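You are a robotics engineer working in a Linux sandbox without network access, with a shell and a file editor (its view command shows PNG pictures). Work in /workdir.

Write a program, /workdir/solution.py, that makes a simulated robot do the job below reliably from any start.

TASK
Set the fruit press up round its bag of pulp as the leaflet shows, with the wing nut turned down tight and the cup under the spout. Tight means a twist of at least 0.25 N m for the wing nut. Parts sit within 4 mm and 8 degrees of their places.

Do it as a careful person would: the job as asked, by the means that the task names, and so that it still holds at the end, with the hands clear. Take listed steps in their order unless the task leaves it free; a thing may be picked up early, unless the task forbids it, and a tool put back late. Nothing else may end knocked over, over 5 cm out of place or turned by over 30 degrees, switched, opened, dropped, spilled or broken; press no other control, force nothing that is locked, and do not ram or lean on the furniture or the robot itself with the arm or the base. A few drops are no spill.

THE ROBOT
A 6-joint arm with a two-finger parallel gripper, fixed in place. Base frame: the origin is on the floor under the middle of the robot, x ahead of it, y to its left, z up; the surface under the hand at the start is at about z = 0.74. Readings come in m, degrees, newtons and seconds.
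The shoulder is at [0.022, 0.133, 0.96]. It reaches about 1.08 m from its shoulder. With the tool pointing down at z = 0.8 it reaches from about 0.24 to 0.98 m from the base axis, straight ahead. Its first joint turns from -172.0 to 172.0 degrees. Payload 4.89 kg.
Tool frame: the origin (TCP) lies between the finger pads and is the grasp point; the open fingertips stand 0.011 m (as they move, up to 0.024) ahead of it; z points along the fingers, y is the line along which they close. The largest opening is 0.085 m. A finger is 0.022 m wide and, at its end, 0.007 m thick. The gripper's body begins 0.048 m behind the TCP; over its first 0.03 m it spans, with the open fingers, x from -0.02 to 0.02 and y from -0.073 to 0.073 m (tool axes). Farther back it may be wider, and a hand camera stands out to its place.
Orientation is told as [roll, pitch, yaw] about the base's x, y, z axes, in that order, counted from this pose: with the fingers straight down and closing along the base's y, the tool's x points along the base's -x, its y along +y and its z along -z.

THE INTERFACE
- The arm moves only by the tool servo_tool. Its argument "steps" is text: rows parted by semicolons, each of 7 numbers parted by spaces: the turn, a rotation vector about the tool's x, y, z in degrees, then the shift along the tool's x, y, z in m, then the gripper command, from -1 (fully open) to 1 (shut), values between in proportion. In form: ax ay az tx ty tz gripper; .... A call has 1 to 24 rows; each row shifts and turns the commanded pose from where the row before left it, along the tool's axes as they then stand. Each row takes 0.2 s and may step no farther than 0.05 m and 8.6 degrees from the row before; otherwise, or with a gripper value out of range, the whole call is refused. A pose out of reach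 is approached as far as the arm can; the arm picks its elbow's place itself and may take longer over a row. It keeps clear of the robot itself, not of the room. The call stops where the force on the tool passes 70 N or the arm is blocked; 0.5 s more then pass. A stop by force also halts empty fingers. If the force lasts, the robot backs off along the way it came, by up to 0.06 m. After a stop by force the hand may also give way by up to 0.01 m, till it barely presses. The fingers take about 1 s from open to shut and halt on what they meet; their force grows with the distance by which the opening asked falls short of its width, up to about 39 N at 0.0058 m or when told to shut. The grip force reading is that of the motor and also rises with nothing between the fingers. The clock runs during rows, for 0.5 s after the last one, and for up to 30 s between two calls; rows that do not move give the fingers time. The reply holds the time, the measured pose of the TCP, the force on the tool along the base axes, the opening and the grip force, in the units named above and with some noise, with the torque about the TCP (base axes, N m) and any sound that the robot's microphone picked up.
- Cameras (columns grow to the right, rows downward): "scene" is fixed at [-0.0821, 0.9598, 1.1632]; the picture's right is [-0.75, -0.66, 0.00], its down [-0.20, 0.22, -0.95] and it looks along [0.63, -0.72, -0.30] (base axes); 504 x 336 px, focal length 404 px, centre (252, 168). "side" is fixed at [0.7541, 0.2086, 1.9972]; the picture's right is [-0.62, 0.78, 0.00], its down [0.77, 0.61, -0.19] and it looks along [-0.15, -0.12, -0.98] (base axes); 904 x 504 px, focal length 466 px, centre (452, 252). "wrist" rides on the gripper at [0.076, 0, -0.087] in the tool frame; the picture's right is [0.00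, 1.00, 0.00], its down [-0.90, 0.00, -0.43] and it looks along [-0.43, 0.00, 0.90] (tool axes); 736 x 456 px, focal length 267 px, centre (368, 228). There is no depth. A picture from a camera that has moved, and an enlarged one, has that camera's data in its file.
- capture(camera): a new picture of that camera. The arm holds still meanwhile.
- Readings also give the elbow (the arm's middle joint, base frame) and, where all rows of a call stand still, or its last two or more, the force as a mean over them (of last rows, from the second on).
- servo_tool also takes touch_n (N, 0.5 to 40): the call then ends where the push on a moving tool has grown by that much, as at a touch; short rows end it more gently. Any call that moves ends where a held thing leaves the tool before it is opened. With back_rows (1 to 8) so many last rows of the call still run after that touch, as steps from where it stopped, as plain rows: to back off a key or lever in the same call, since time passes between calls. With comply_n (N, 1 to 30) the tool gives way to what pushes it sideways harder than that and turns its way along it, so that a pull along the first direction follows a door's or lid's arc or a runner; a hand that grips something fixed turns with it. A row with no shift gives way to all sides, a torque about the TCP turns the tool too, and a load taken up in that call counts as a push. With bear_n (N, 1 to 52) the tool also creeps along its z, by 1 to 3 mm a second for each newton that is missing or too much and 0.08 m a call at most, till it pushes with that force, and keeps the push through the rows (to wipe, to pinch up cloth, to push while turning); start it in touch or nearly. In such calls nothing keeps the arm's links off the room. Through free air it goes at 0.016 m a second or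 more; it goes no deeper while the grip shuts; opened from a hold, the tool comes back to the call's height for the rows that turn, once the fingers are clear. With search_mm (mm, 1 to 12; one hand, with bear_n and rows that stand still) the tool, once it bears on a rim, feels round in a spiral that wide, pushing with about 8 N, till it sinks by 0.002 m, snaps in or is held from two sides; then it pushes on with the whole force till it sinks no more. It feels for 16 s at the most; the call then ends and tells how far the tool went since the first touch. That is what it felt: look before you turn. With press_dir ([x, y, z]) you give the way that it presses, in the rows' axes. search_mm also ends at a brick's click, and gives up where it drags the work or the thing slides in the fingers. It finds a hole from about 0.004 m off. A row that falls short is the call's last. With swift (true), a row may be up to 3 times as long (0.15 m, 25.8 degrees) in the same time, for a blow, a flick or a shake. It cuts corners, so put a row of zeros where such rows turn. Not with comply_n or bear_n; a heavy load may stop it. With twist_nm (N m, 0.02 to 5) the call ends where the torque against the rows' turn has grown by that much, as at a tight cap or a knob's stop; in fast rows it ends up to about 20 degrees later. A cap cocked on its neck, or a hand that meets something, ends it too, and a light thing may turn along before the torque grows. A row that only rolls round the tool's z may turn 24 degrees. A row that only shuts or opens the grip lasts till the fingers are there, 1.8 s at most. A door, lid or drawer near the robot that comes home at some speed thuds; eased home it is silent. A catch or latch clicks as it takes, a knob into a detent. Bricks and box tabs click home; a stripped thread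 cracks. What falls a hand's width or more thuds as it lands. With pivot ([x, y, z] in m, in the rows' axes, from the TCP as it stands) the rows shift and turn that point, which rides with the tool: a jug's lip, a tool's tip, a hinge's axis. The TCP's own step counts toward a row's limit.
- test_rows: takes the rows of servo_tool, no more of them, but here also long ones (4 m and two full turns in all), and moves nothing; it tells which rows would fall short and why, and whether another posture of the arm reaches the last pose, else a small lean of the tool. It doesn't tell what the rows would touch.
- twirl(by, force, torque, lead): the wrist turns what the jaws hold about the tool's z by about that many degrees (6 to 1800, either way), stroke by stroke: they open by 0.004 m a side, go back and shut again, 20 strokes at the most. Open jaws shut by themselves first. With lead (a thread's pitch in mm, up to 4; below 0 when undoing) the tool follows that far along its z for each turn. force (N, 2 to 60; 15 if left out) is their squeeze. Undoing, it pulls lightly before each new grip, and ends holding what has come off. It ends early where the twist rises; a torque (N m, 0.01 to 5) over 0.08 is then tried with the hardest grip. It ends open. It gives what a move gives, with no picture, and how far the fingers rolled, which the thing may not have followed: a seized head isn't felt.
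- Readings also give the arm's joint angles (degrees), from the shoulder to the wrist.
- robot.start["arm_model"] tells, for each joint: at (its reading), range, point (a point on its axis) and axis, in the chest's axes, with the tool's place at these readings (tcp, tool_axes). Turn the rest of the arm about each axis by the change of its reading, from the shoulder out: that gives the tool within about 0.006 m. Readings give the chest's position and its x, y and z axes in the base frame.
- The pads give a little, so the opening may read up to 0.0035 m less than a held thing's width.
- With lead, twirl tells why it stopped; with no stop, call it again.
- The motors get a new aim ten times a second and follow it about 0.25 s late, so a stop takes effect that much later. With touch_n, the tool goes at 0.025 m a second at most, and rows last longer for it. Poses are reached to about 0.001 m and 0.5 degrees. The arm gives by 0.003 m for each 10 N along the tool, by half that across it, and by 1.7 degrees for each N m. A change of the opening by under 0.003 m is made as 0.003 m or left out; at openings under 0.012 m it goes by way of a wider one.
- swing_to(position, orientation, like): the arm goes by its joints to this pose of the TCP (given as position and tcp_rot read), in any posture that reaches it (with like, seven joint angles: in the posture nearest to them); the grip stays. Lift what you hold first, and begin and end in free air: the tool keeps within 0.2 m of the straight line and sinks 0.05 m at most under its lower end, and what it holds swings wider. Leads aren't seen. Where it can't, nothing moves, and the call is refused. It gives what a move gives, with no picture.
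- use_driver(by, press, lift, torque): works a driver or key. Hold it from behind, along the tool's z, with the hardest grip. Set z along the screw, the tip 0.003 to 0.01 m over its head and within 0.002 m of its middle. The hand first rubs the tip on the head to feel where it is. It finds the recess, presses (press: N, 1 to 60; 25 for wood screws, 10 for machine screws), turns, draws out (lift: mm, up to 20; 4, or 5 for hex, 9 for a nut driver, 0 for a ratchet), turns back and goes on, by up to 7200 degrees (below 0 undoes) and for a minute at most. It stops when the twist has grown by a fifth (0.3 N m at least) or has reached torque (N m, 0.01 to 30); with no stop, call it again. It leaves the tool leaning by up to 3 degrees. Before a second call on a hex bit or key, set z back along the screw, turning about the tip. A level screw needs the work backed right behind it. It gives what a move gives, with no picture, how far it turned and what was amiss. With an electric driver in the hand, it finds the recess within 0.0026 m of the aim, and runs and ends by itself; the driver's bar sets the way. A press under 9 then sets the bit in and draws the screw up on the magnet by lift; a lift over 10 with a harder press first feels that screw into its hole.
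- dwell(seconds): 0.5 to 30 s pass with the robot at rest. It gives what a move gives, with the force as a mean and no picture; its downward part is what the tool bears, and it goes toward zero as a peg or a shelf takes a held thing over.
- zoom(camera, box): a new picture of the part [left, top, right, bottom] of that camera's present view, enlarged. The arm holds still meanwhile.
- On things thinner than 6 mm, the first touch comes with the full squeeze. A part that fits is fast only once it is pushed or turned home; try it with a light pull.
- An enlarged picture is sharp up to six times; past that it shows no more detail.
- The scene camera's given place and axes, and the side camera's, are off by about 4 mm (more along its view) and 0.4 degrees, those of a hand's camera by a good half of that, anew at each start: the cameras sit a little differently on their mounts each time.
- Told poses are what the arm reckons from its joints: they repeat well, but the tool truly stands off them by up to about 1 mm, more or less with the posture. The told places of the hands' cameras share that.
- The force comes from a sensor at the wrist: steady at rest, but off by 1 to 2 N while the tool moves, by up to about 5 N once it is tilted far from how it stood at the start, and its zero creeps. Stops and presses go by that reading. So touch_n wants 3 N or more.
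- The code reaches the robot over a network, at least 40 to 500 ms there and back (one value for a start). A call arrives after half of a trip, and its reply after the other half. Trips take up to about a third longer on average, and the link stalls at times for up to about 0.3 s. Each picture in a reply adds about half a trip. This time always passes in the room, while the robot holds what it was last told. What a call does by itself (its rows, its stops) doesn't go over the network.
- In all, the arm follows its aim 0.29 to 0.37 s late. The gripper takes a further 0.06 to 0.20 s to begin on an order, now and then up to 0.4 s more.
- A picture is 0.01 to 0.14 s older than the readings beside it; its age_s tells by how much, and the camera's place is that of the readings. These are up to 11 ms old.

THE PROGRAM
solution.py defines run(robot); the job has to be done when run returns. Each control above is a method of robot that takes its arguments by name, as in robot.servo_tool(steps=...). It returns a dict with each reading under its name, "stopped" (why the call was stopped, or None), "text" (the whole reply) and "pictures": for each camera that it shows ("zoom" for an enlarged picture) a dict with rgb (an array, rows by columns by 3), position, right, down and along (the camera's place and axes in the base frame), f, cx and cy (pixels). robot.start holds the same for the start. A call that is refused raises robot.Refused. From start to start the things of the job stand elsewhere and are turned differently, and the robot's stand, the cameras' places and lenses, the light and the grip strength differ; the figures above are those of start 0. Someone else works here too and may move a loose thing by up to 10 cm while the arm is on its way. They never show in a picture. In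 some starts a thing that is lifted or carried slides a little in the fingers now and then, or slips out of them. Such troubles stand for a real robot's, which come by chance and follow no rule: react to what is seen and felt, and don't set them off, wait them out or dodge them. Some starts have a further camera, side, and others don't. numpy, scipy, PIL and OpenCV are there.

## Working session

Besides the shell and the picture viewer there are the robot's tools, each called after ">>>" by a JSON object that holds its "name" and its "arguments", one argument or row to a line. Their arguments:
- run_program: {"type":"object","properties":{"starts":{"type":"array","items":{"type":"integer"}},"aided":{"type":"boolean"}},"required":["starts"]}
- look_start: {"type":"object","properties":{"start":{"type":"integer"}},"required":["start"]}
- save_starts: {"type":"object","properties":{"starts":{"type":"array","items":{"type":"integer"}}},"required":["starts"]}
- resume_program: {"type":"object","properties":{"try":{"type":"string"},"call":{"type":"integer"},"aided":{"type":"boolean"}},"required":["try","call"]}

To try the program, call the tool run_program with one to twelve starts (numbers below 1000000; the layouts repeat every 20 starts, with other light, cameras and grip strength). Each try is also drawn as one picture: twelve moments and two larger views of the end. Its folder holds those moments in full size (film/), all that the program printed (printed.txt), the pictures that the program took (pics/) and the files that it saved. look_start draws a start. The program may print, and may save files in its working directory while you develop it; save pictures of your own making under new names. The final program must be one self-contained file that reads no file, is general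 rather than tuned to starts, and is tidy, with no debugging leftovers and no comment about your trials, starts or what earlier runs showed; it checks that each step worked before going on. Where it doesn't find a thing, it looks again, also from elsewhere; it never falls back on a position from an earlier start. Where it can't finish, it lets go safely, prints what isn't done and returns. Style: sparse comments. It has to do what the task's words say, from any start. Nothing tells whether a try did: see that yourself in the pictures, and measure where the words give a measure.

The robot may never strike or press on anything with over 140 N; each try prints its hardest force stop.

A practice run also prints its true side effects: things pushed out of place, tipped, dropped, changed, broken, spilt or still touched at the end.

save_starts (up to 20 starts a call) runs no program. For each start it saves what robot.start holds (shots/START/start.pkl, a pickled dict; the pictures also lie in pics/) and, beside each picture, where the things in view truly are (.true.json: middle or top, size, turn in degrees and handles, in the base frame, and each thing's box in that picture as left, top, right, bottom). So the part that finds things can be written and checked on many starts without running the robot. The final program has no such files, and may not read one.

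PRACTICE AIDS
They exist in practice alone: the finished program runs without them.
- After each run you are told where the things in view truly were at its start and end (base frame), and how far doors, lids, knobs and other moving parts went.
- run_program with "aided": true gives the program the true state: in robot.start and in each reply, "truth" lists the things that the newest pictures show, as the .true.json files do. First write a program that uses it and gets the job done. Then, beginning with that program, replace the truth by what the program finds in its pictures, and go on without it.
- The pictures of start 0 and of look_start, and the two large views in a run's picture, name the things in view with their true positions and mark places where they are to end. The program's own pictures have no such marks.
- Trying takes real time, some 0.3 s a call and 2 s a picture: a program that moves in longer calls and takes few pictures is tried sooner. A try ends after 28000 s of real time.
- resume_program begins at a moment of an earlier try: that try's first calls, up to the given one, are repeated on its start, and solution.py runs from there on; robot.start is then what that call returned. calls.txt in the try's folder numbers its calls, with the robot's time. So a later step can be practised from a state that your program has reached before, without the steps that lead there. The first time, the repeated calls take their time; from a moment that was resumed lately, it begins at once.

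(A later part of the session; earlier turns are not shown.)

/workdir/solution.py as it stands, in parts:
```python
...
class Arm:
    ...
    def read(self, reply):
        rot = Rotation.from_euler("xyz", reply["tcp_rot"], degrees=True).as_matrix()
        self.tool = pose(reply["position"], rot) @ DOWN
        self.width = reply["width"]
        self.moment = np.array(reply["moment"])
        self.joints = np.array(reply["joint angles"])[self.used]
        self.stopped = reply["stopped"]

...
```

>>> {"name": "run_program", "arguments": {
  "starts": [212,213,214,215,216,217,218,219,220,221,222,223],
  "aided": false
}}

```text
start 212: the program ran to its end; ended at 1034 s after 455 calls; force stops 0; side effects: none; picture: runs/028_start212/film.png
truly, at the start (base frame, m): basket half middle [0.894, 0.359, 0.784], turned -161.0 degrees; locking pin middle [0.598, -0.103, 0.769], turned -108.0 degrees; half moon plate middle [0.869, -0.093, 0.753], turned -92.0 degrees; basket half middle [0.713, 0.337, 0.784], turned -78.0 degrees; locking pin middle [0.611, -0.061, 0.769], turned -108.0 degrees; half moon plate middle [0.748, -0.11, 0.753], turned -63.0 degrees; press block middle [0.578, -0.271, 0.75], turned 95.0 degrees; press block middle [0.742, -0.356, 0.75], turned 72.0 degrees; press block middle [0.646, -0.293, 0.75], turned 52.0 degrees; press block middle [0.844, -0.298, 0.75], turned 95.0 degrees; pressure disc middle [0.907, 0.525, 0.749], turned 159.0 degrees; thrust washer middle [0.744, -0.23, 0.744], turned -39.0 degrees; enamel cup middle [0.615, 0.488, 0.761], turned 31.0 degrees; wing nut middle [0.594, 0.305, 0.753], turned -101.0 degrees
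truly, at the end (base frame, m): basket half middle [0.742, 0.101, 0.85], turned 90.0 degrees; locking pin middle [0.781, 0.017, 0.886], turned -90.0 degrees; half moon plate middle [0.813, 0.1, 0.873], turned -90.0 degrees; basket half middle [0.82, 0.101, 0.85], turned -90.0 degrees; locking pin middle [0.781, 0.184, 0.886], turned -91.0 degrees; half moon plate middle [0.749, 0.101, 0.873], turned 90.0 degrees; press block middle [0.804, 0.1, 0.916], turned -90.0 degrees; press block middle [0.755, 0.1, 0.916], turned 90.0 degrees; press block middle [0.78, 0.076, 0.896], turned 0.0 degrees; press block middle [0.78, 0.125, 0.896], turned 0.0 degrees; pressure disc middle [0.781, 0.101, 0.935], turned -128.0 degrees; thrust washer middle [0.779, 0.1, 0.948], turned -24.0 degrees; enamel cup middle [0.63, 0.101, 0.771], turned 3.0 degrees; wing nut middle [0.78, 0.1, 0.966], turned 123.0 degrees; pin holder middle [0.604, -0.082, 0.752], turned -108.0 degrees
The press is set up, the cup under the spout and the wing nut tight at 0.71 N m.

start 213: the program ran to its end; ended at 1192 s after 456 calls; force stops 0; side effects: none; picture: runs/028_start213/film.png
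truly, at the start (base frame, m): basket half middle [0.71, -0.476, 0.784], turned -134.0 degrees; locking pin middle [0.139, -0.484, 0.769], turned -141.0 degrees; half moon plate middle [0.302, -0.613, 0.753], turned -144.0 degrees; basket half middle [0.572, -0.225, 0.784], turned -139.0 degrees; locking pin middle [0.173, -0.456, 0.769], turned -141.0 degrees; half moon plate middle [0.199, -0.558, 0.753], turned -142.0 degrees; press block middle [-0.005, -0.649, 0.75], turned -10.0 degrees; press block middle [0.194, -0.778, 0.75], turned -154.0 degrees; press block middle [0.063, -0.739, 0.75], turned -18.0 degrees; press block middle [0.361, -0.541, 0.75], turned 136.0 degrees; pressure disc middle [0.755, -0.103, 0.749], turned -109.0 degrees; thrust washer middle [0.105, -0.626, 0.744], turned -161.0 degrees; enamel cup middle [0.626, 0.002, 0.761], turned 139.0 degrees; wing nut middle [0.498, -0.157, 0.753], turned 69.0 degrees
truly, at the end (base frame, m): basket half middle [0.418, -0.418, 0.85], turned 45.0 degrees; locking pin middle [0.387, -0.505, 0.886], turned -136.0 degrees; half moon plate middle [0.468, -0.468, 0.873], turned -135.0 degrees; basket half middle [0.473, -0.473, 0.85], turned -135.0 degrees; locking pin middle [0.503, -0.387, 0.886], turned 43.0 degrees; half moon plate middle [0.423, -0.423, 0.873], turned 45.0 degrees; press block middle [0.428, -0.428, 0.916], turned 45.0 degrees; press block middle [0.428, -0.463, 0.896], turned -45.0 degrees; press block middle [0.463, -0.463, 0.916], turned 45.0 degrees; press block middle [0.463, -0.429, 0.896], turned 136.0 degrees; pressure disc middle [0.445, -0.445, 0.935], turned -154.0 degrees; thrust washer middle [0.445, -0.445, 0.948], turned -130.0 degrees; enamel cup middle [0.34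, -0.339, 0.771], turned 95.0 degrees; wing nut middle [0.446, -0.445, 0.966], turned -87.0 degrees; pin holder middle [0.156, -0.47, 0.752], turned -141.0 degrees
The press is set up, the cup under the spout and the wing nut tight at 0.75 N m.

start 214: the program ran to its end; ended at 1115 s after 491 calls; force stops 0; side effects: none; picture: runs/028_start214/film.png
truly, at the start (base frame, m): basket half middle [0.876, 0.401, 0.784], turned 173.0 degrees; locking pin middle [0.546, -0.114, 0.769], turned -81.0 degrees; half moon plate middle [0.767, -0.123, 0.753], turned -167.0 degrees; basket half middle [0.716, 0.366, 0.784], turned 93.0 degrees; locking pin middle [0.538, -0.07, 0.769], turned -81.0 degrees; half moon plate middle [0.648, -0.143, 0.753], turned -92.0 degrees; press block middle [0.556, -0.205, 0.75], turned 123.0 degrees; press block middle [0.676, -0.394, 0.75], turned -59.0 degrees; press block middle [0.809, -0.347, 0.75], turned 92.0 degrees; press block middle [0.617, -0.283, 0.75], turned -9.0 degrees; pressure disc middle [0.545, 0.629, 0.749], turned -102.0 degrees; thrust washer middle [0.815, -0.218, 0.744], turned 50.0 degrees; enamel cup middle [0.758, 0.572, 0.761], turned 140.0 degrees; wing nut middle [0.854, 0.305, 0.753], turned -7.0 degrees; pin holder middle [0.542, -0.092, 0.752], turned -81.0 degrees
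truly, at the end (base frame, m): basket half middle [0.691, 0.1, 0.85], turned 91.0 degrees; locking pin middle [0.731, 0.015, 0.886], turned 89.0 degrees; half moon plate middle [0.762, 0.1, 0.873], turned -91.0 degrees; basket half middle [0.769, 0.1, 0.85], turned -90.0 degrees; locking pin middle [0.729, 0.184, 0.886], turned 89.0 degrees; half moon plate middle [0.698, 0.1, 0.873], turned 90.0 degrees; press block middle [0.731, 0.126, 0.896], turned 179.0 degrees; press block middle [0.706, 0.101, 0.916], turned 89.0 degrees; press block middle [0.754, 0.099, 0.916], turned 89.0 degrees; press block middle [0.729, 0.075, 0.896], turned -1.0 degrees; pressure disc middle [0.73, 0.1, 0.935], turned -132.0 degrees; thrust washer middle [0.73, 0.1, 0.948], turned 72.0 degrees; enamel cup middle [0.581, 0.099, 0.771], turned -91.0 degrees; wing nut middle [0.73, 0.1, 0.966], turned -57.0 degrees; pin holder middle [0.542, -0.092, 0.752], turned -81.0 degrees
Trying again: the cup left the fingers.
The press is set up, the cup under the spout and the wing nut tight at 0.75 N m.

start 215: the program ran to its end; ended at 1392 s after 547 calls; force stops 0; side effects: none; picture: runs/028_start215/film.png
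truly, at the start (base frame, m): basket half middle [0.703, -0.532, 0.784], turned 44.0 degrees; locking pin middle [0.17, -0.612, 0.769], turned -128.0 degrees; half moon plate middle [0.349, -0.79, 0.753], turned 8.0 degrees; basket half middle [0.53, -0.31, 0.784], turned -138.0 degrees; locking pin middle [0.197, -0.578, 0.769], turned -128.0 degrees; half moon plate middle [0.223, -0.693, 0.753], turned -129.0 degrees; press block middle [0.112, -0.775, 0.75], turned 54.0 degrees; press block middle [0.262, -0.911, 0.75], turned 66.0 degrees; press block middle [-0.011, -0.873, 0.75], turned -23.0 degrees; press block middle [0.169, -0.841, 0.75], turned -35.0 degrees; pressure disc middle [0.694, -0.206, 0.749], turned 98.0 degrees; thrust washer middle [0.007, -0.728, 0.744], turned -77.0 degrees; enamel cup middle [0.596, -0.152, 0.761], turned -90.0 degrees; wing nut middle [0.362, -0.35, 0.753], turned 34.0 degrees
truly, at the end (base frame, m): basket half middle [0.474, -0.614, 0.85], turned -135.0 degrees; locking pin middle [0.387, -0.646, 0.886], turned -135.0 degrees; half moon plate middle [0.471, -0.609, 0.873], turned -135.0 degrees; basket half middle [0.419, -0.559, 0.85], turned 45.0 degrees; locking pin middle [0.506, -0.527, 0.886], turned -134.0 degrees; half moon plate middle [0.423, -0.565, 0.873], turned 45.0 degrees; press block middle [0.462, -0.604, 0.916], turned 44.0 degrees; press block middle [0.464, -0.569, 0.896], turned -46.0 degrees; press block middle [0.429, -0.569, 0.916], turned 44.0 degrees; press block middle [0.428, -0.604, 0.896], turned 134.0 degrees; pressure disc middle [0.446, -0.587, 0.935], turned 58.0 degrees; thrust washer middle [0.446, -0.586, 0.948], turned -45.0 degrees; enamel cup middle [0.339, -0.481,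 0.771], turned -134.0 degrees; wing nut middle [0.446, -0.587, 0.966], turned -103.0 degrees; pin holder middle [0.183, -0.595, 0.752], turned -129.0 degrees
Trying again: the right pin doesn't go home.
The press is set up, the cup under the spout and the wing nut tight at 0.77 N m.

start 216: the program ran to its end; ended at 1076 s after 448 calls; force stops 0; side effects: none; picture: runs/028_start216/film.png
truly, at the start (base frame, m): basket half middle [0.81, 0.106, 0.784], turned 145.0 degrees; locking pin middle [0.499, -0.349, 0.769], turned -99.0 degrees; half moon plate middle [0.781, -0.364, 0.753], turned -38.0 degrees; basket half middle [0.644, 0.082, 0.784], turned -98.0 degrees; locking pin middle [0.505, -0.306, 0.769], turned -99.0 degrees; half moon plate middle [0.63, -0.361, 0.753], turned 99.0 degrees; press block middle [0.568, -0.542, 0.75], turned -2.0 degrees; press block middle [0.824, -0.512, 0.75], turned 91.0 degrees; press block middle [0.508, -0.624, 0.75], turned 13.0 degrees; press block middle [0.711, -0.529, 0.75], turned 51.0 degrees; pressure disc middle [0.686, 0.349, 0.749], turned 171.0 degrees; thrust washer middle [0.554, -0.455, 0.744], turned -6.0 degrees; enamel cup middle [0.625, 0.253, 0.761], turned 142.0 degrees; wing nut middle [0.5, 0.028, 0.753], turned 50.0 degrees; pin holder middle [0.502, -0.327, 0.752], turned -99.0 degrees
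truly, at the end (base frame, m): basket half middle [0.641, -0.15, 0.85], turned 90.0 degrees; locking pin middle [0.68, -0.234, 0.886], turned -90.0 degrees; half moon plate middle [0.648, -0.15, 0.873], turned 90.0 degrees; basket half middle [0.719, -0.15, 0.85], turned -90.0 degrees; locking pin middle [0.68, -0.067, 0.886], turned -90.0 degrees; half moon plate middle [0.712, -0.151, 0.873], turned -90.0 degrees; press block middle [0.705, -0.15, 0.916], turned -89.0 degrees; press block middle [0.68, -0.176, 0.896], turned 1.0 degrees; press block middle [0.656, -0.151, 0.916], turned -89.0 degrees; press block middle [0.679, -0.125, 0.896], turned 0.0 degrees; pressure disc middle [0.679, -0.15, 0.935], turned 123.0 degrees; thrust washer middle [0.679, -0.15, 0.948], turned 21.0 degrees; enamel cup middle [0.531, -0.15, 0.771], turned 98.0 degrees; wing nut middle [0.68, -0.15, 0.966], turned -40.0 degrees; pin holder middle [0.502, -0.327, 0.752], turned -99.0 degrees
The press is set up, the cup under the spout and the wing nut tight at 0.73 N m.

start 217: the program ran to its end; ended at 1071 s after 467 calls; force stops 0; side effects: none; picture: runs/028_start217/film.png
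truly, at the start (base frame, m): basket half middle [0.709, 0.287, 0.784], turned -130.0 degrees; locking pin middle [0.477, -0.184, 0.769], turned -88.0 degrees; half moon plate middle [0.693, -0.154, 0.753], turned 98.0 degrees; basket half middle [0.537, 0.325, 0.784], turned -94.0 degrees; locking pin middle [0.476, -0.14, 0.769], turned -88.0 degrees; half moon plate middle [0.584, -0.149, 0.753], turned -79.0 degrees; press block middle [0.461, -0.428, 0.75], turned -72.0 degrees; press block middle [0.74, -0.294, 0.75], turned -75.0 degrees; press block middle [0.53, -0.302, 0.75], turned -63.0 degrees; press block middle [0.729, -0.394, 0.75], turned -168.0 degrees; pressure disc middle [0.698, 0.515, 0.749], turned 154.0 degrees; thrust washer middle [0.551, -0.442, 0.744], turned 54.0 degrees; enamel cup middle [0.554, 0.504, 0.761], turned -57.0 degrees; wing nut middle [0.438, 0.217, 0.753], turned 96.0 degrees; pin holder middle [0.477, -0.162, 0.752], turned -88.0 degrees
truly, at the end (base frame, m): basket half middle [0.669, 0.05, 0.85], turned -90.0 degrees; locking pin middle [0.631, -0.033, 0.886], turned -89.0 degrees; half moon plate middle [0.598, 0.05, 0.873], turned 89.0 degrees; basket half middle [0.591, 0.05, 0.85], turned 90.0 degrees; locking pin middle [0.631, 0.133, 0.886], turned 90.0 degrees; half moon plate middle [0.662, 0.05, 0.873], turned -90.0 degrees; press block middle [0.606, 0.05, 0.916], turned 91.0 degrees; press block middle [0.63, 0.075, 0.896], turned 0.0 degrees; press block middle [0.63, 0.025, 0.896], turned 0.0 degrees; press block middle [0.655, 0.05, 0.916], turned -90.0 degrees; pressure disc middle [0.631, 0.051, 0.935], turned 125.0 degrees; thrust washer middle [0.63, 0.05, 0.948], turned 96.0 degrees; enamel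 cup middle [0.48, 0.05, 0.771], turned -101.0 degrees; wing nut middle [0.63, 0.05, 0.966], turned -48.0 degrees; pin holder middle [0.477, -0.162, 0.752], turned -88.0 degrees
The press is set up, the cup under the spout and the wing nut tight at 0.94 N m.

start 218: the program ran to its end; ended at 1061 s after 467 calls; force stops 0; side effects: none; picture: runs/028_start218/film.png
truly, at the start (base frame, m): basket half middle [0.519, 0.719, 0.784], turned 137.0 degrees; locking pin middle [0.383, 0.327, 0.769], turned -42.0 degrees; half moon plate middle [0.603, 0.484, 0.753], turned 142.0 degrees; basket half middle [0.154, 0.723, 0.784], turned -48.0 degrees; locking pin middle [0.35, 0.357, 0.769], turned -42.0 degrees; half moon plate middle [0.488, 0.405, 0.753], turned -38.0 degrees; press block middle [0.68, 0.24, 0.75], turned 52.0 degrees; press block middle [0.625, 0.302, 0.75], turned -81.0 degrees; press block middle [0.696, 0.385, 0.75], turned -19.0 degrees; press block middle [0.546, 0.145, 0.75], turned 84.0 degrees; pressure disc middle [0.048, 0.828, 0.749], turned -32.0 degrees; thrust washer middle [0.509, 0.266, 0.744], turned 166.0 degrees; enamel cup middle [0.252, 0.834, 0.761], turned -6.0 degrees; wing nut middle [0.114, 0.608, 0.753], turned -53.0 degrees
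truly, at the end (base frame, m): basket half middle [0.403, 0.615, 0.85], turned -45.0 degrees; locking pin middle [0.435, 0.528, 0.886], turned 135.0 degrees; half moon plate middle [0.352, 0.564, 0.873], turned 134.0 degrees; basket half middle [0.348, 0.559, 0.85], turned 135.0 degrees; locking pin middle [0.316, 0.646, 0.886], turned 135.0 degrees; half moon plate middle [0.398, 0.61, 0.873], turned -45.0 degrees; press block middle [0.393, 0.603, 0.916], turned 135.0 degrees; press block middle [0.393, 0.569, 0.896], turned -136.0 degrees; press block middle [0.359, 0.605, 0.896], turned 45.0 degrees; press block middle [0.358, 0.571, 0.916], turned 135.0 degrees; pressure disc middle [0.375, 0.586, 0.935], turned -59.0 degrees; thrust washer middle [0.375, 0.587, 0.948], turned -166.0 degrees; enamel cup middle [0.268, 0.481, 0.771], turned 96.0 degrees; wing nut middle [0.375, 0.587, 0.966], turned 169.0 degrees; pin holder middle [0.366, 0.342, 0.752], turned -42.0 degrees
The press is set up, the cup under the spout and the wing nut tight at 0.76 N m.

start 219: the program ran to its end; ended at 1175 s after 537 calls; force stops 0; side effects: none; picture: runs/028_start219/film.png
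truly, at the start (base frame, m): basket half middle [0.75, 0.262, 0.784], turned -114.0 degrees; locking pin middle [0.516, -0.146, 0.769], turned -101.0 degrees; half moon plate middle [0.775, -0.095, 0.753], turned -21.0 degrees; basket half middle [0.615, 0.29, 0.784], turned -90.0 degrees; locking pin middle [0.524, -0.103, 0.769], turned -101.0 degrees; half moon plate middle [0.609, -0.241, 0.753], turned 100.0 degrees; press block middle [0.486, -0.396, 0.75], turned 115.0 degrees; press block middle [0.724, -0.254, 0.75], turned 157.0 degrees; press block middle [0.818, -0.326, 0.75], turned 95.0 degrees; press block middle [0.73, -0.408, 0.75], turned 51.0 degrees; pressure disc middle [0.557, 0.563, 0.749], turned 88.0 degrees; thrust washer middle [0.51, -0.258, 0.744], turned -104.0 degrees; enamel cup middle [0.547, 0.431, 0.761], turned 6.0 degrees; wing nut middle [0.521, 0.244, 0.753], turned -80.0 degrees
truly, at the end (base frame, m): basket half middle [0.719, 0.051, 0.85], turned -90.0 degrees; locking pin middle [0.68, -0.032, 0.886], turned -91.0 degrees; half moon plate middle [0.712, 0.049, 0.873], turned -90.0 degrees; basket half middle [0.641, 0.052, 0.85], turned 90.0 degrees; locking pin middle [0.68, 0.134, 0.886], turned -90.0 degrees; half moon plate middle [0.648, 0.05, 0.873], turned 89.0 degrees; press block middle [0.655, 0.049, 0.916], turned -90.0 degrees; press block middle [0.679, 0.075, 0.896], turned -179.0 degrees; press block middle [0.68, 0.025, 0.896], turned 0.0 degrees; press block middle [0.704, 0.049, 0.916], turned 91.0 degrees; pressure disc middle [0.681, 0.049, 0.935], turned 30.0 degrees; thrust washer middle [0.679, 0.049, 0.948], turned -73.0 degrees; enamel cup middle [0.531, 0.05, 0.771], turned -65.0 degrees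; wing nut middle [0.68, 0.05, 0.966], turned 136.0 degrees; pin holder middle [0.52, -0.125, 0.752], turned -101.0 degrees
Trying again: the pressure disc left the fingers.
The press is set up, the cup under the spout and the wing nut tight at 0.84 N m.

start 220: the program ran to its end; ended at 1327 s after 561 calls; force stops 0; side effects: none; picture: runs/028_start220/film.png
truly, at the start (base frame, m): basket half middle [0.672, 0.354, 0.784], turned -5.0 degrees; locking pin middle [0.457, -0.119, 0.769], turned -99.0 degrees; half moon plate middle [0.67, -0.09, 0.753], turned 86.0 degrees; basket half middle [0.45, 0.302, 0.784], turned 93.0 degrees; locking pin middle [0.464, -0.076, 0.769], turned -99.0 degrees; half moon plate middle [0.56, -0.114, 0.753], turned -87.0 degrees; press block middle [0.593, -0.422, 0.75], turned -148.0 degrees; press block middle [0.567, -0.36, 0.75], turned -175.0 degrees; press block middle [0.483, -0.221, 0.75], turned 8.0 degrees; press block middle [0.707, -0.239, 0.75], turned -146.0 degrees; pressure disc middle [0.754, 0.546, 0.749], turned -73.0 degrees; thrust washer middle [0.612, -0.222, 0.744], turned -156.0 degrees; enamel cup middle [0.489, 0.529, 0.761], turned -62.0 degrees; wing nut middle [0.5, 0.631, 0.753], turned -27.0 degrees
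truly, at the end (base frame, m): basket half middle [0.669, 0.101, 0.85], turned -90.0 degrees; locking pin middle [0.63, 0.018, 0.886], turned 90.0 degrees; half moon plate middle [0.662, 0.101, 0.873], turned -91.0 degrees; basket half middle [0.591, 0.101, 0.85], turned 90.0 degrees; locking pin middle [0.629, 0.184, 0.886], turned 91.0 degrees; half moon plate middle [0.598, 0.102, 0.873], turned 90.0 degrees; press block middle [0.605, 0.1, 0.916], turned -90.0 degrees; press block middle [0.653, 0.099, 0.916], turned -89.0 degrees; press block middle [0.63, 0.076, 0.896], turned 0.0 degrees; press block middle [0.63, 0.125, 0.896], turned -179.0 degrees; pressure disc middle [0.631, 0.1, 0.935], turned -67.0 degrees; thrust washer middle [0.629, 0.1, 0.948], turned -125.0 degrees; enamel cup middle [0.48, 0.099, 0.771], turned -92.0 degrees; wing nut middle [0.63, 0.1, 0.966], turned -97.0 degrees; pin holder middle [0.461, -0.097, 0.752], turned -99.0 degrees
Trying again: the press block has moved.
Trying again: the pressure disc left the fingers.
Trying again: the thrust washer left the fingers.
The press is set up, the cup under the spout and the wing nut tight at 0.76 N m.

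start 221: the program ran to its end; ended at 1534 s after 562 calls; force stops 0; side effects: none; picture: runs/028_start221/film.png
truly, at the start (base frame, m): basket half middle [0.711, 0.294, 0.784], turned 66.0 degrees; locking pin middle [0.457, -0.206, 0.769], turned -95.0 degrees; half moon plate middle [0.639, -0.204, 0.753], turned -101.0 degrees; basket half middle [0.561, 0.269, 0.784], turned -92.0 degrees; locking pin middle [0.461, -0.163, 0.769], turned -95.0 degrees; half moon plate middle [0.545, -0.18, 0.753], turned -86.0 degrees; press block middle [0.413, -0.395, 0.75], turned -76.0 degrees; press block middle [0.557, -0.335, 0.75], turned -176.0 degrees; press block middle [0.504, -0.409, 0.75], turned 117.0 degrees; press block middle [0.702, -0.341, 0.75], turned 70.0 degrees; pressure disc middle [0.6, 0.463, 0.749], turned 94.0 degrees; thrust washer middle [0.687, -0.451, 0.744], turned 173.0 degrees; enamel cup middle [0.622, 0.577, 0.761], turned 98.0 degrees; wing nut middle [0.41, 0.316, 0.753], turned 66.0 degrees; pin holder middle [0.459, -0.184, 0.752], turned -95.0 degrees
truly, at the end (base frame, m): basket half middle [0.591, 0.05, 0.85], turned 90.0 degrees; locking pin middle [0.63, -0.034, 0.886], turned -90.0 degrees; half moon plate middle [0.598, 0.05, 0.873], turned 91.0 degrees; basket half middle [0.669, 0.05, 0.85], turned -90.0 degrees; locking pin middle [0.631, 0.133, 0.886], turned 90.0 degrees; half moon plate middle [0.662, 0.05, 0.873], turned -91.0 degrees; press block middle [0.606, 0.05, 0.916], turned 91.0 degrees; press block middle [0.63, 0.076, 0.896], turned -179.0 degrees; press block middle [0.655, 0.051, 0.916], turned -89.0 degrees; press block middle [0.63, 0.025, 0.896], turned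 -180.0 degrees; pressure disc middle [0.63, 0.051, 0.935], turned 68.0 degrees; thrust washer middle [0.63, 0.05, 0.948], turned -160.0 degrees; enamel cup middle [0.48, 0.051, 0.771], turned 52.0 degrees; wing nut middle [0.63, 0.05, 0.966], turned -117.0 degrees; pin holder middle [0.459, -0.184, 0.752], turned -94.0 degrees
Trying again: the locking pin left the fingers.
Trying again: the half moon plate left the fingers.
Trying again: the half moon plate left the fingers.
The press is set up, the cup under the spout and the wing nut tight at 0.85 N m.

start 222: the program ran to its end; ended at 1437 s after 590 calls; force stops 0; side effects: none; picture: runs/028_start222/film.png
truly, at the start (base frame, m): basket half middle [0.914, 0.241, 0.784], turned 90.0 degrees; locking pin middle [0.541, -0.182, 0.769], turned -89.0 degrees; half moon plate middle [0.767, -0.121, 0.753], turned -12.0 degrees; basket half middle [0.697, 0.298, 0.784], turned -61.0 degrees; locking pin middle [0.54, -0.138, 0.769], turned -89.0 degrees; half moon plate middle [0.64, -0.142, 0.753], turned -94.0 degrees; press block middle [0.555, -0.269, 0.75], turned -96.0 degrees; press block middle [0.629, -0.336, 0.75], turned -64.0 degrees; press block middle [0.722, -0.361, 0.75], turned -86.0 degrees; press block middle [0.766, -0.217, 0.75], turned 148.0 degrees; pressure disc middle [0.749, 0.513, 0.749], turned 162.0 degrees; thrust washer middle [0.799, -0.434, 0.744], turned 21.0 degrees; enamel cup middle [0.585, 0.511, 0.761], turned -57.0 degrees; wing nut middle [0.555, 0.281, 0.753], turned -111.0 degrees
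truly, at the end (base frame, m): basket half middle [0.691, 0.05, 0.85], turned 90.0 degrees; locking pin middle [0.73, -0.033, 0.886], turned -90.0 degrees; half moon plate middle [0.762, 0.049, 0.873], turned -90.0 degrees; basket half middle [0.769, 0.05, 0.85], turned -90.0 degrees; locking pin middle [0.73, 0.134, 0.886], turned 89.0 degrees; half moon plate middle [0.698, 0.05, 0.873], turned 90.0 degrees; press block middle [0.73, 0.025, 0.896], turned 0.0 degrees; press block middle [0.754, 0.049, 0.916], turned 90.0 degrees; press block middle [0.705, 0.05, 0.916], turned -91.0 degrees; press block middle [0.73, 0.076, 0.896], turned 180.0 degrees; pressure disc middle [0.731, 0.051, 0.935], turned 134.0 degrees; thrust washer middle [0.73, 0.051, 0.948], turned 30.0 degrees; enamel cup middle [0.581, 0.05, 0.771], turned -104.0 degrees; wing nut middle [0.73, 0.05, 0.966], turned 120.0 degrees; pin holder middle [0.541, -0.16, 0.752], turned -89.0 degrees
Trying again: the basket half left the fingers.
Trying again: the press block left the fingers.
Trying again: the press block left the fingers.
Trying again: the thrust washer left the fingers.
The press is set up, the cup under the spout and the wing nut tight at 0.79 N m.

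start 223: the program ran to its end; ended at 1664 s after 622 calls; force stops 0; side effects: none; picture: runs/028_start223/film.png
truly, at the start (base frame, m): basket half middle [0.85, 0.228, 0.784], turned -52.0 degrees; locking pin middle [0.609, -0.214, 0.769], turned -93.0 degrees; half moon plate middle [0.856, -0.154, 0.753], turned -55.0 degrees; basket half middle [0.7, 0.22, 0.784], turned -91.0 degrees; locking pin middle [0.611, -0.17, 0.769], turned -93.0 degrees; half moon plate middle [0.72, -0.214, 0.753], turned -103.0 degrees; press block middle [0.882, -0.33, 0.75], turned -32.0 degrees; press block middle [0.666, -0.345, 0.75], turned -79.0 degrees; press block middle [0.725, -0.491, 0.75], turned -50.0 degrees; press block middle [0.796, -0.38, 0.75], turned -77.0 degrees; pressure disc middle [0.752, 0.396, 0.749], turned 103.0 degrees; thrust washer middle [0.583, -0.282, 0.744], turned 145.0 degrees; enamel cup middle [0.745, 0.486, 0.761], turned -164.0 degrees; wing nut middle [0.602, 0.364, 0.753], turned 70.0 degrees
truly, at the end (base frame, m): basket half middle [0.819, 0.0, 0.85], turned -90.0 degrees; locking pin middle [0.78, -0.085, 0.886], turned -89.0 degrees; half moon plate middle [0.813, 0.001, 0.873], turned -90.0 degrees; basket half middle [0.741, 0.0, 0.85], turned 90.0 degrees; locking pin middle [0.78, 0.082, 0.886], turned 90.0 degrees; half moon plate middle [0.747, -0.001, 0.873], turned 90.0 degrees; press block middle [0.779, 0.026, 0.896], turned -1.0 degrees; press block middle [0.78, -0.026, 0.896], turned -1.0 degrees; press block middle [0.755, 0.001, 0.916], turned 89.0 degrees; press block middle [0.804, -0.001, 0.916], turned -91.0 degrees; pressure disc middle [0.78, 0.001, 0.935], turned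 73.0 degrees; thrust washer middle [0.779, 0.001, 0.948], turned 180.0 degrees; enamel cup middle [0.63, 0.0, 0.771], turned 165.0 degrees; wing nut middle [0.78, 0.0, 0.966], turned -64.0 degrees; pin holder middle [0.61, -0.192, 0.752], turned -93.0 degrees
Trying again: the basket half has moved.
Trying again: the locking pin left the fingers.
Trying again: the press block left the fingers.
Trying again: the thrust washer left the fingers.
Trying again: the wing nut left the fingers.
The press is set up, the cup under the spout and the wing nut tight at 1.08 N m.
```

View /workdir/runs/028_start223/film.png

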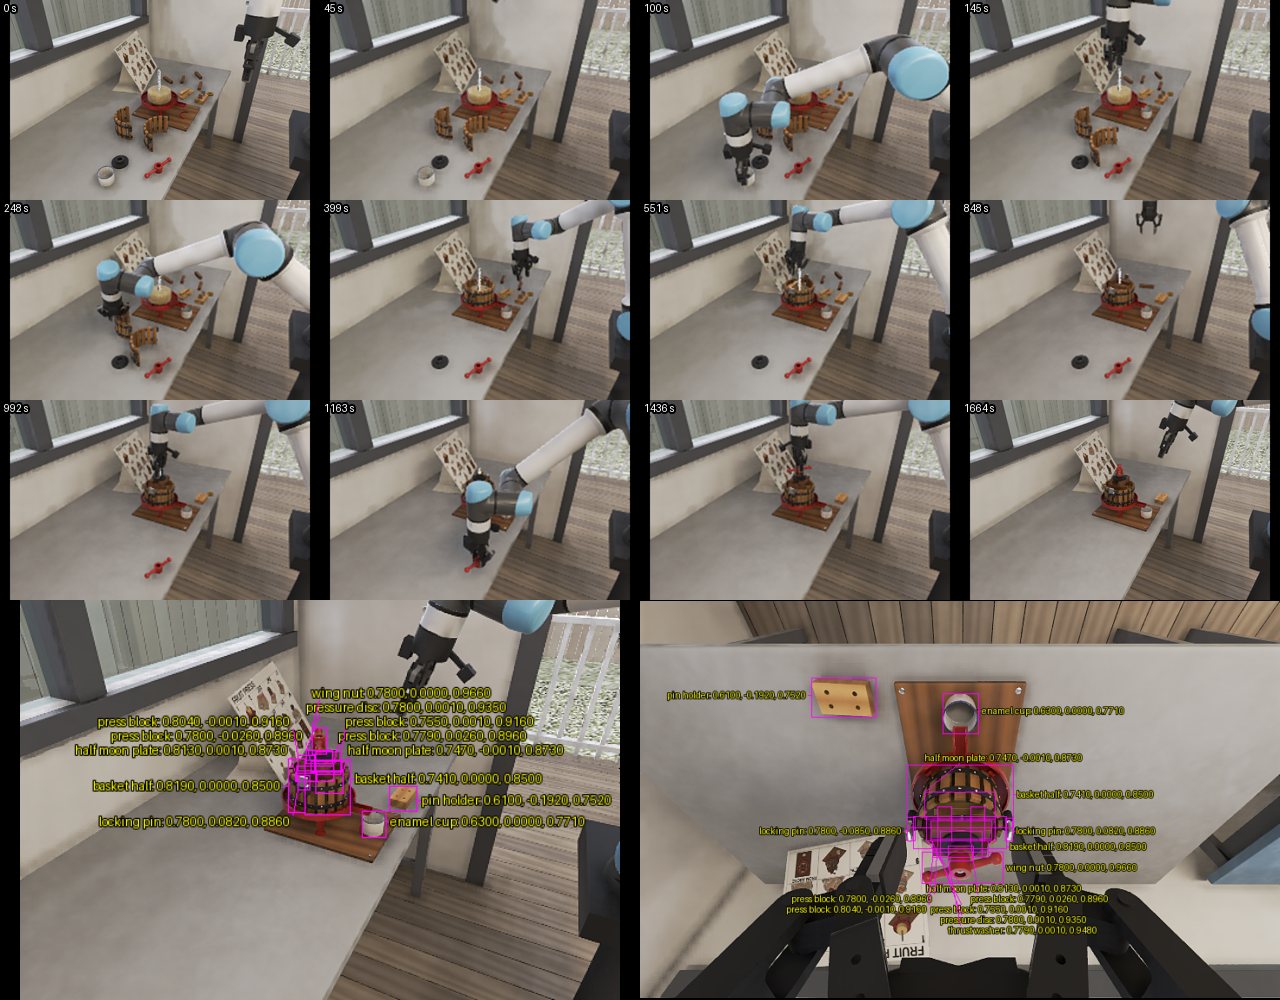

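View /workdir/runs/028_start215/film.png

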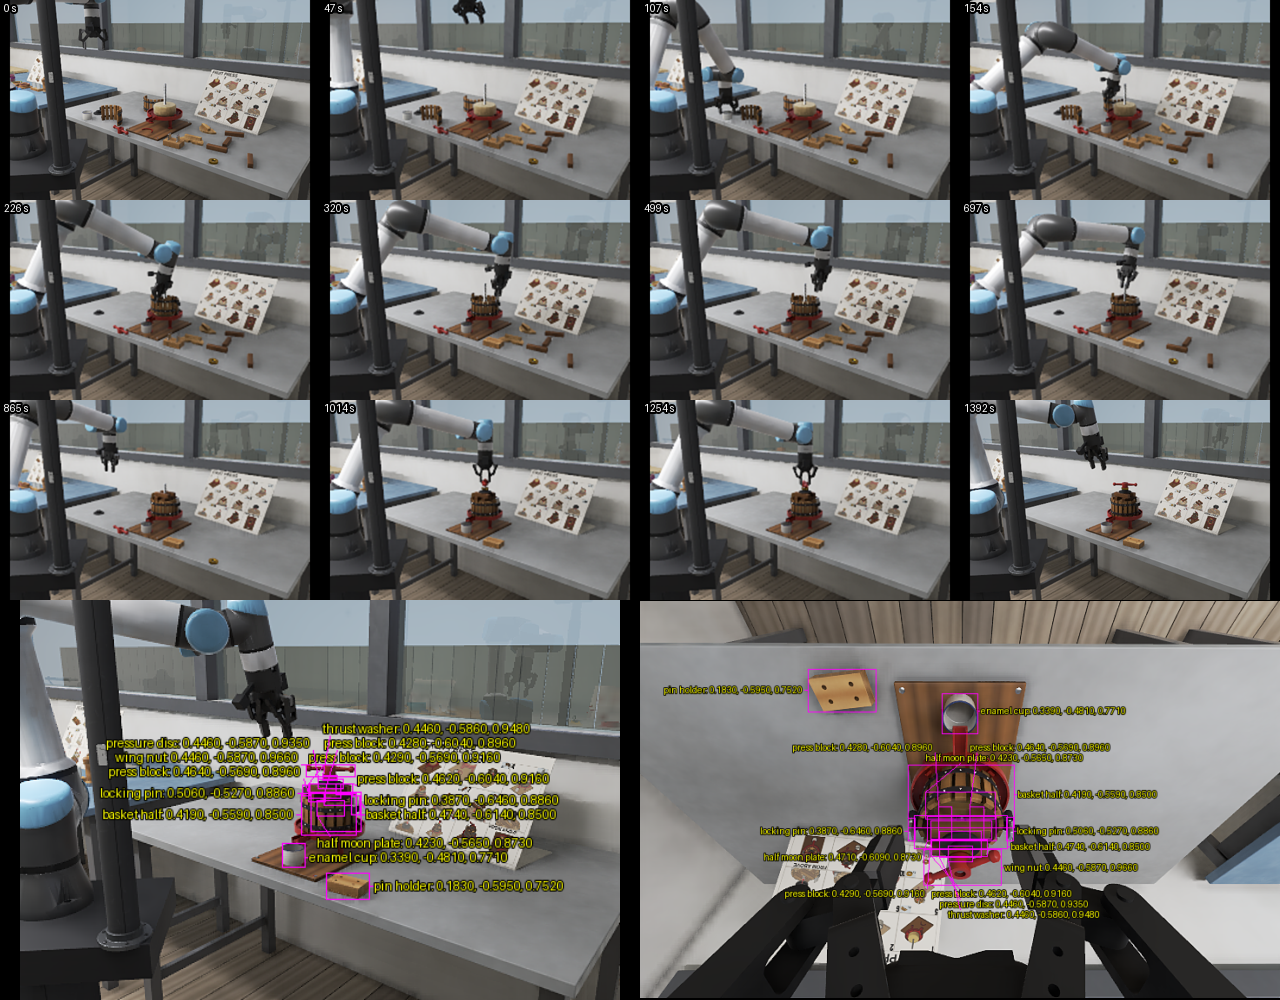

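```bash
cd /workdir && cmp solution.py runs/028_start223/solution.py && echo same file && cat runs/028_start*/printed.txt | sed 's/the .* left the fingers/SLIP/; s/the .* has moved/MOVED/; s/at [0-9.]* N m//' | sort | uniq -c; grep -n "print(\|#" solution.py | grep -v "# ---" | cut -c1-150; grep -n -i "start [0-9]\|trial\|debug\|todo" solution.py
```

```text
same file
     12 The press is set up, the cup under the spout and the wing nut tight .
      2 Trying again: MOVED.
     15 Trying again: SLIP.
      1 Trying again: the right pin doesn't go home.
772:    print(f"Trying again: {trouble}.")
1510:# A block that is hemmed in can be taken askew: it rolls up on an edge as the pads close.
2116:        print(f"Stopped: {trouble}.")
2120:        print(f"Not done: {', '.join(step.name for step in job.undone())}.")
2122:        print(f"The press is set up, the cup under the spout and the wing nut tight at {job.torque:.2f} N m.")
```

```bash
cd /workdir && cmp solution.py tools/clean_028.py && echo identical && python3 -c "import ast;ast.parse(open('solution.py').read());print('parses')" && wc -l solution.py && grep -nE "open\(|pickle|truth|imwrite|np\.load|np\.save" solution.py | head
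```

```text
identical
parses
2122 solution.py
```

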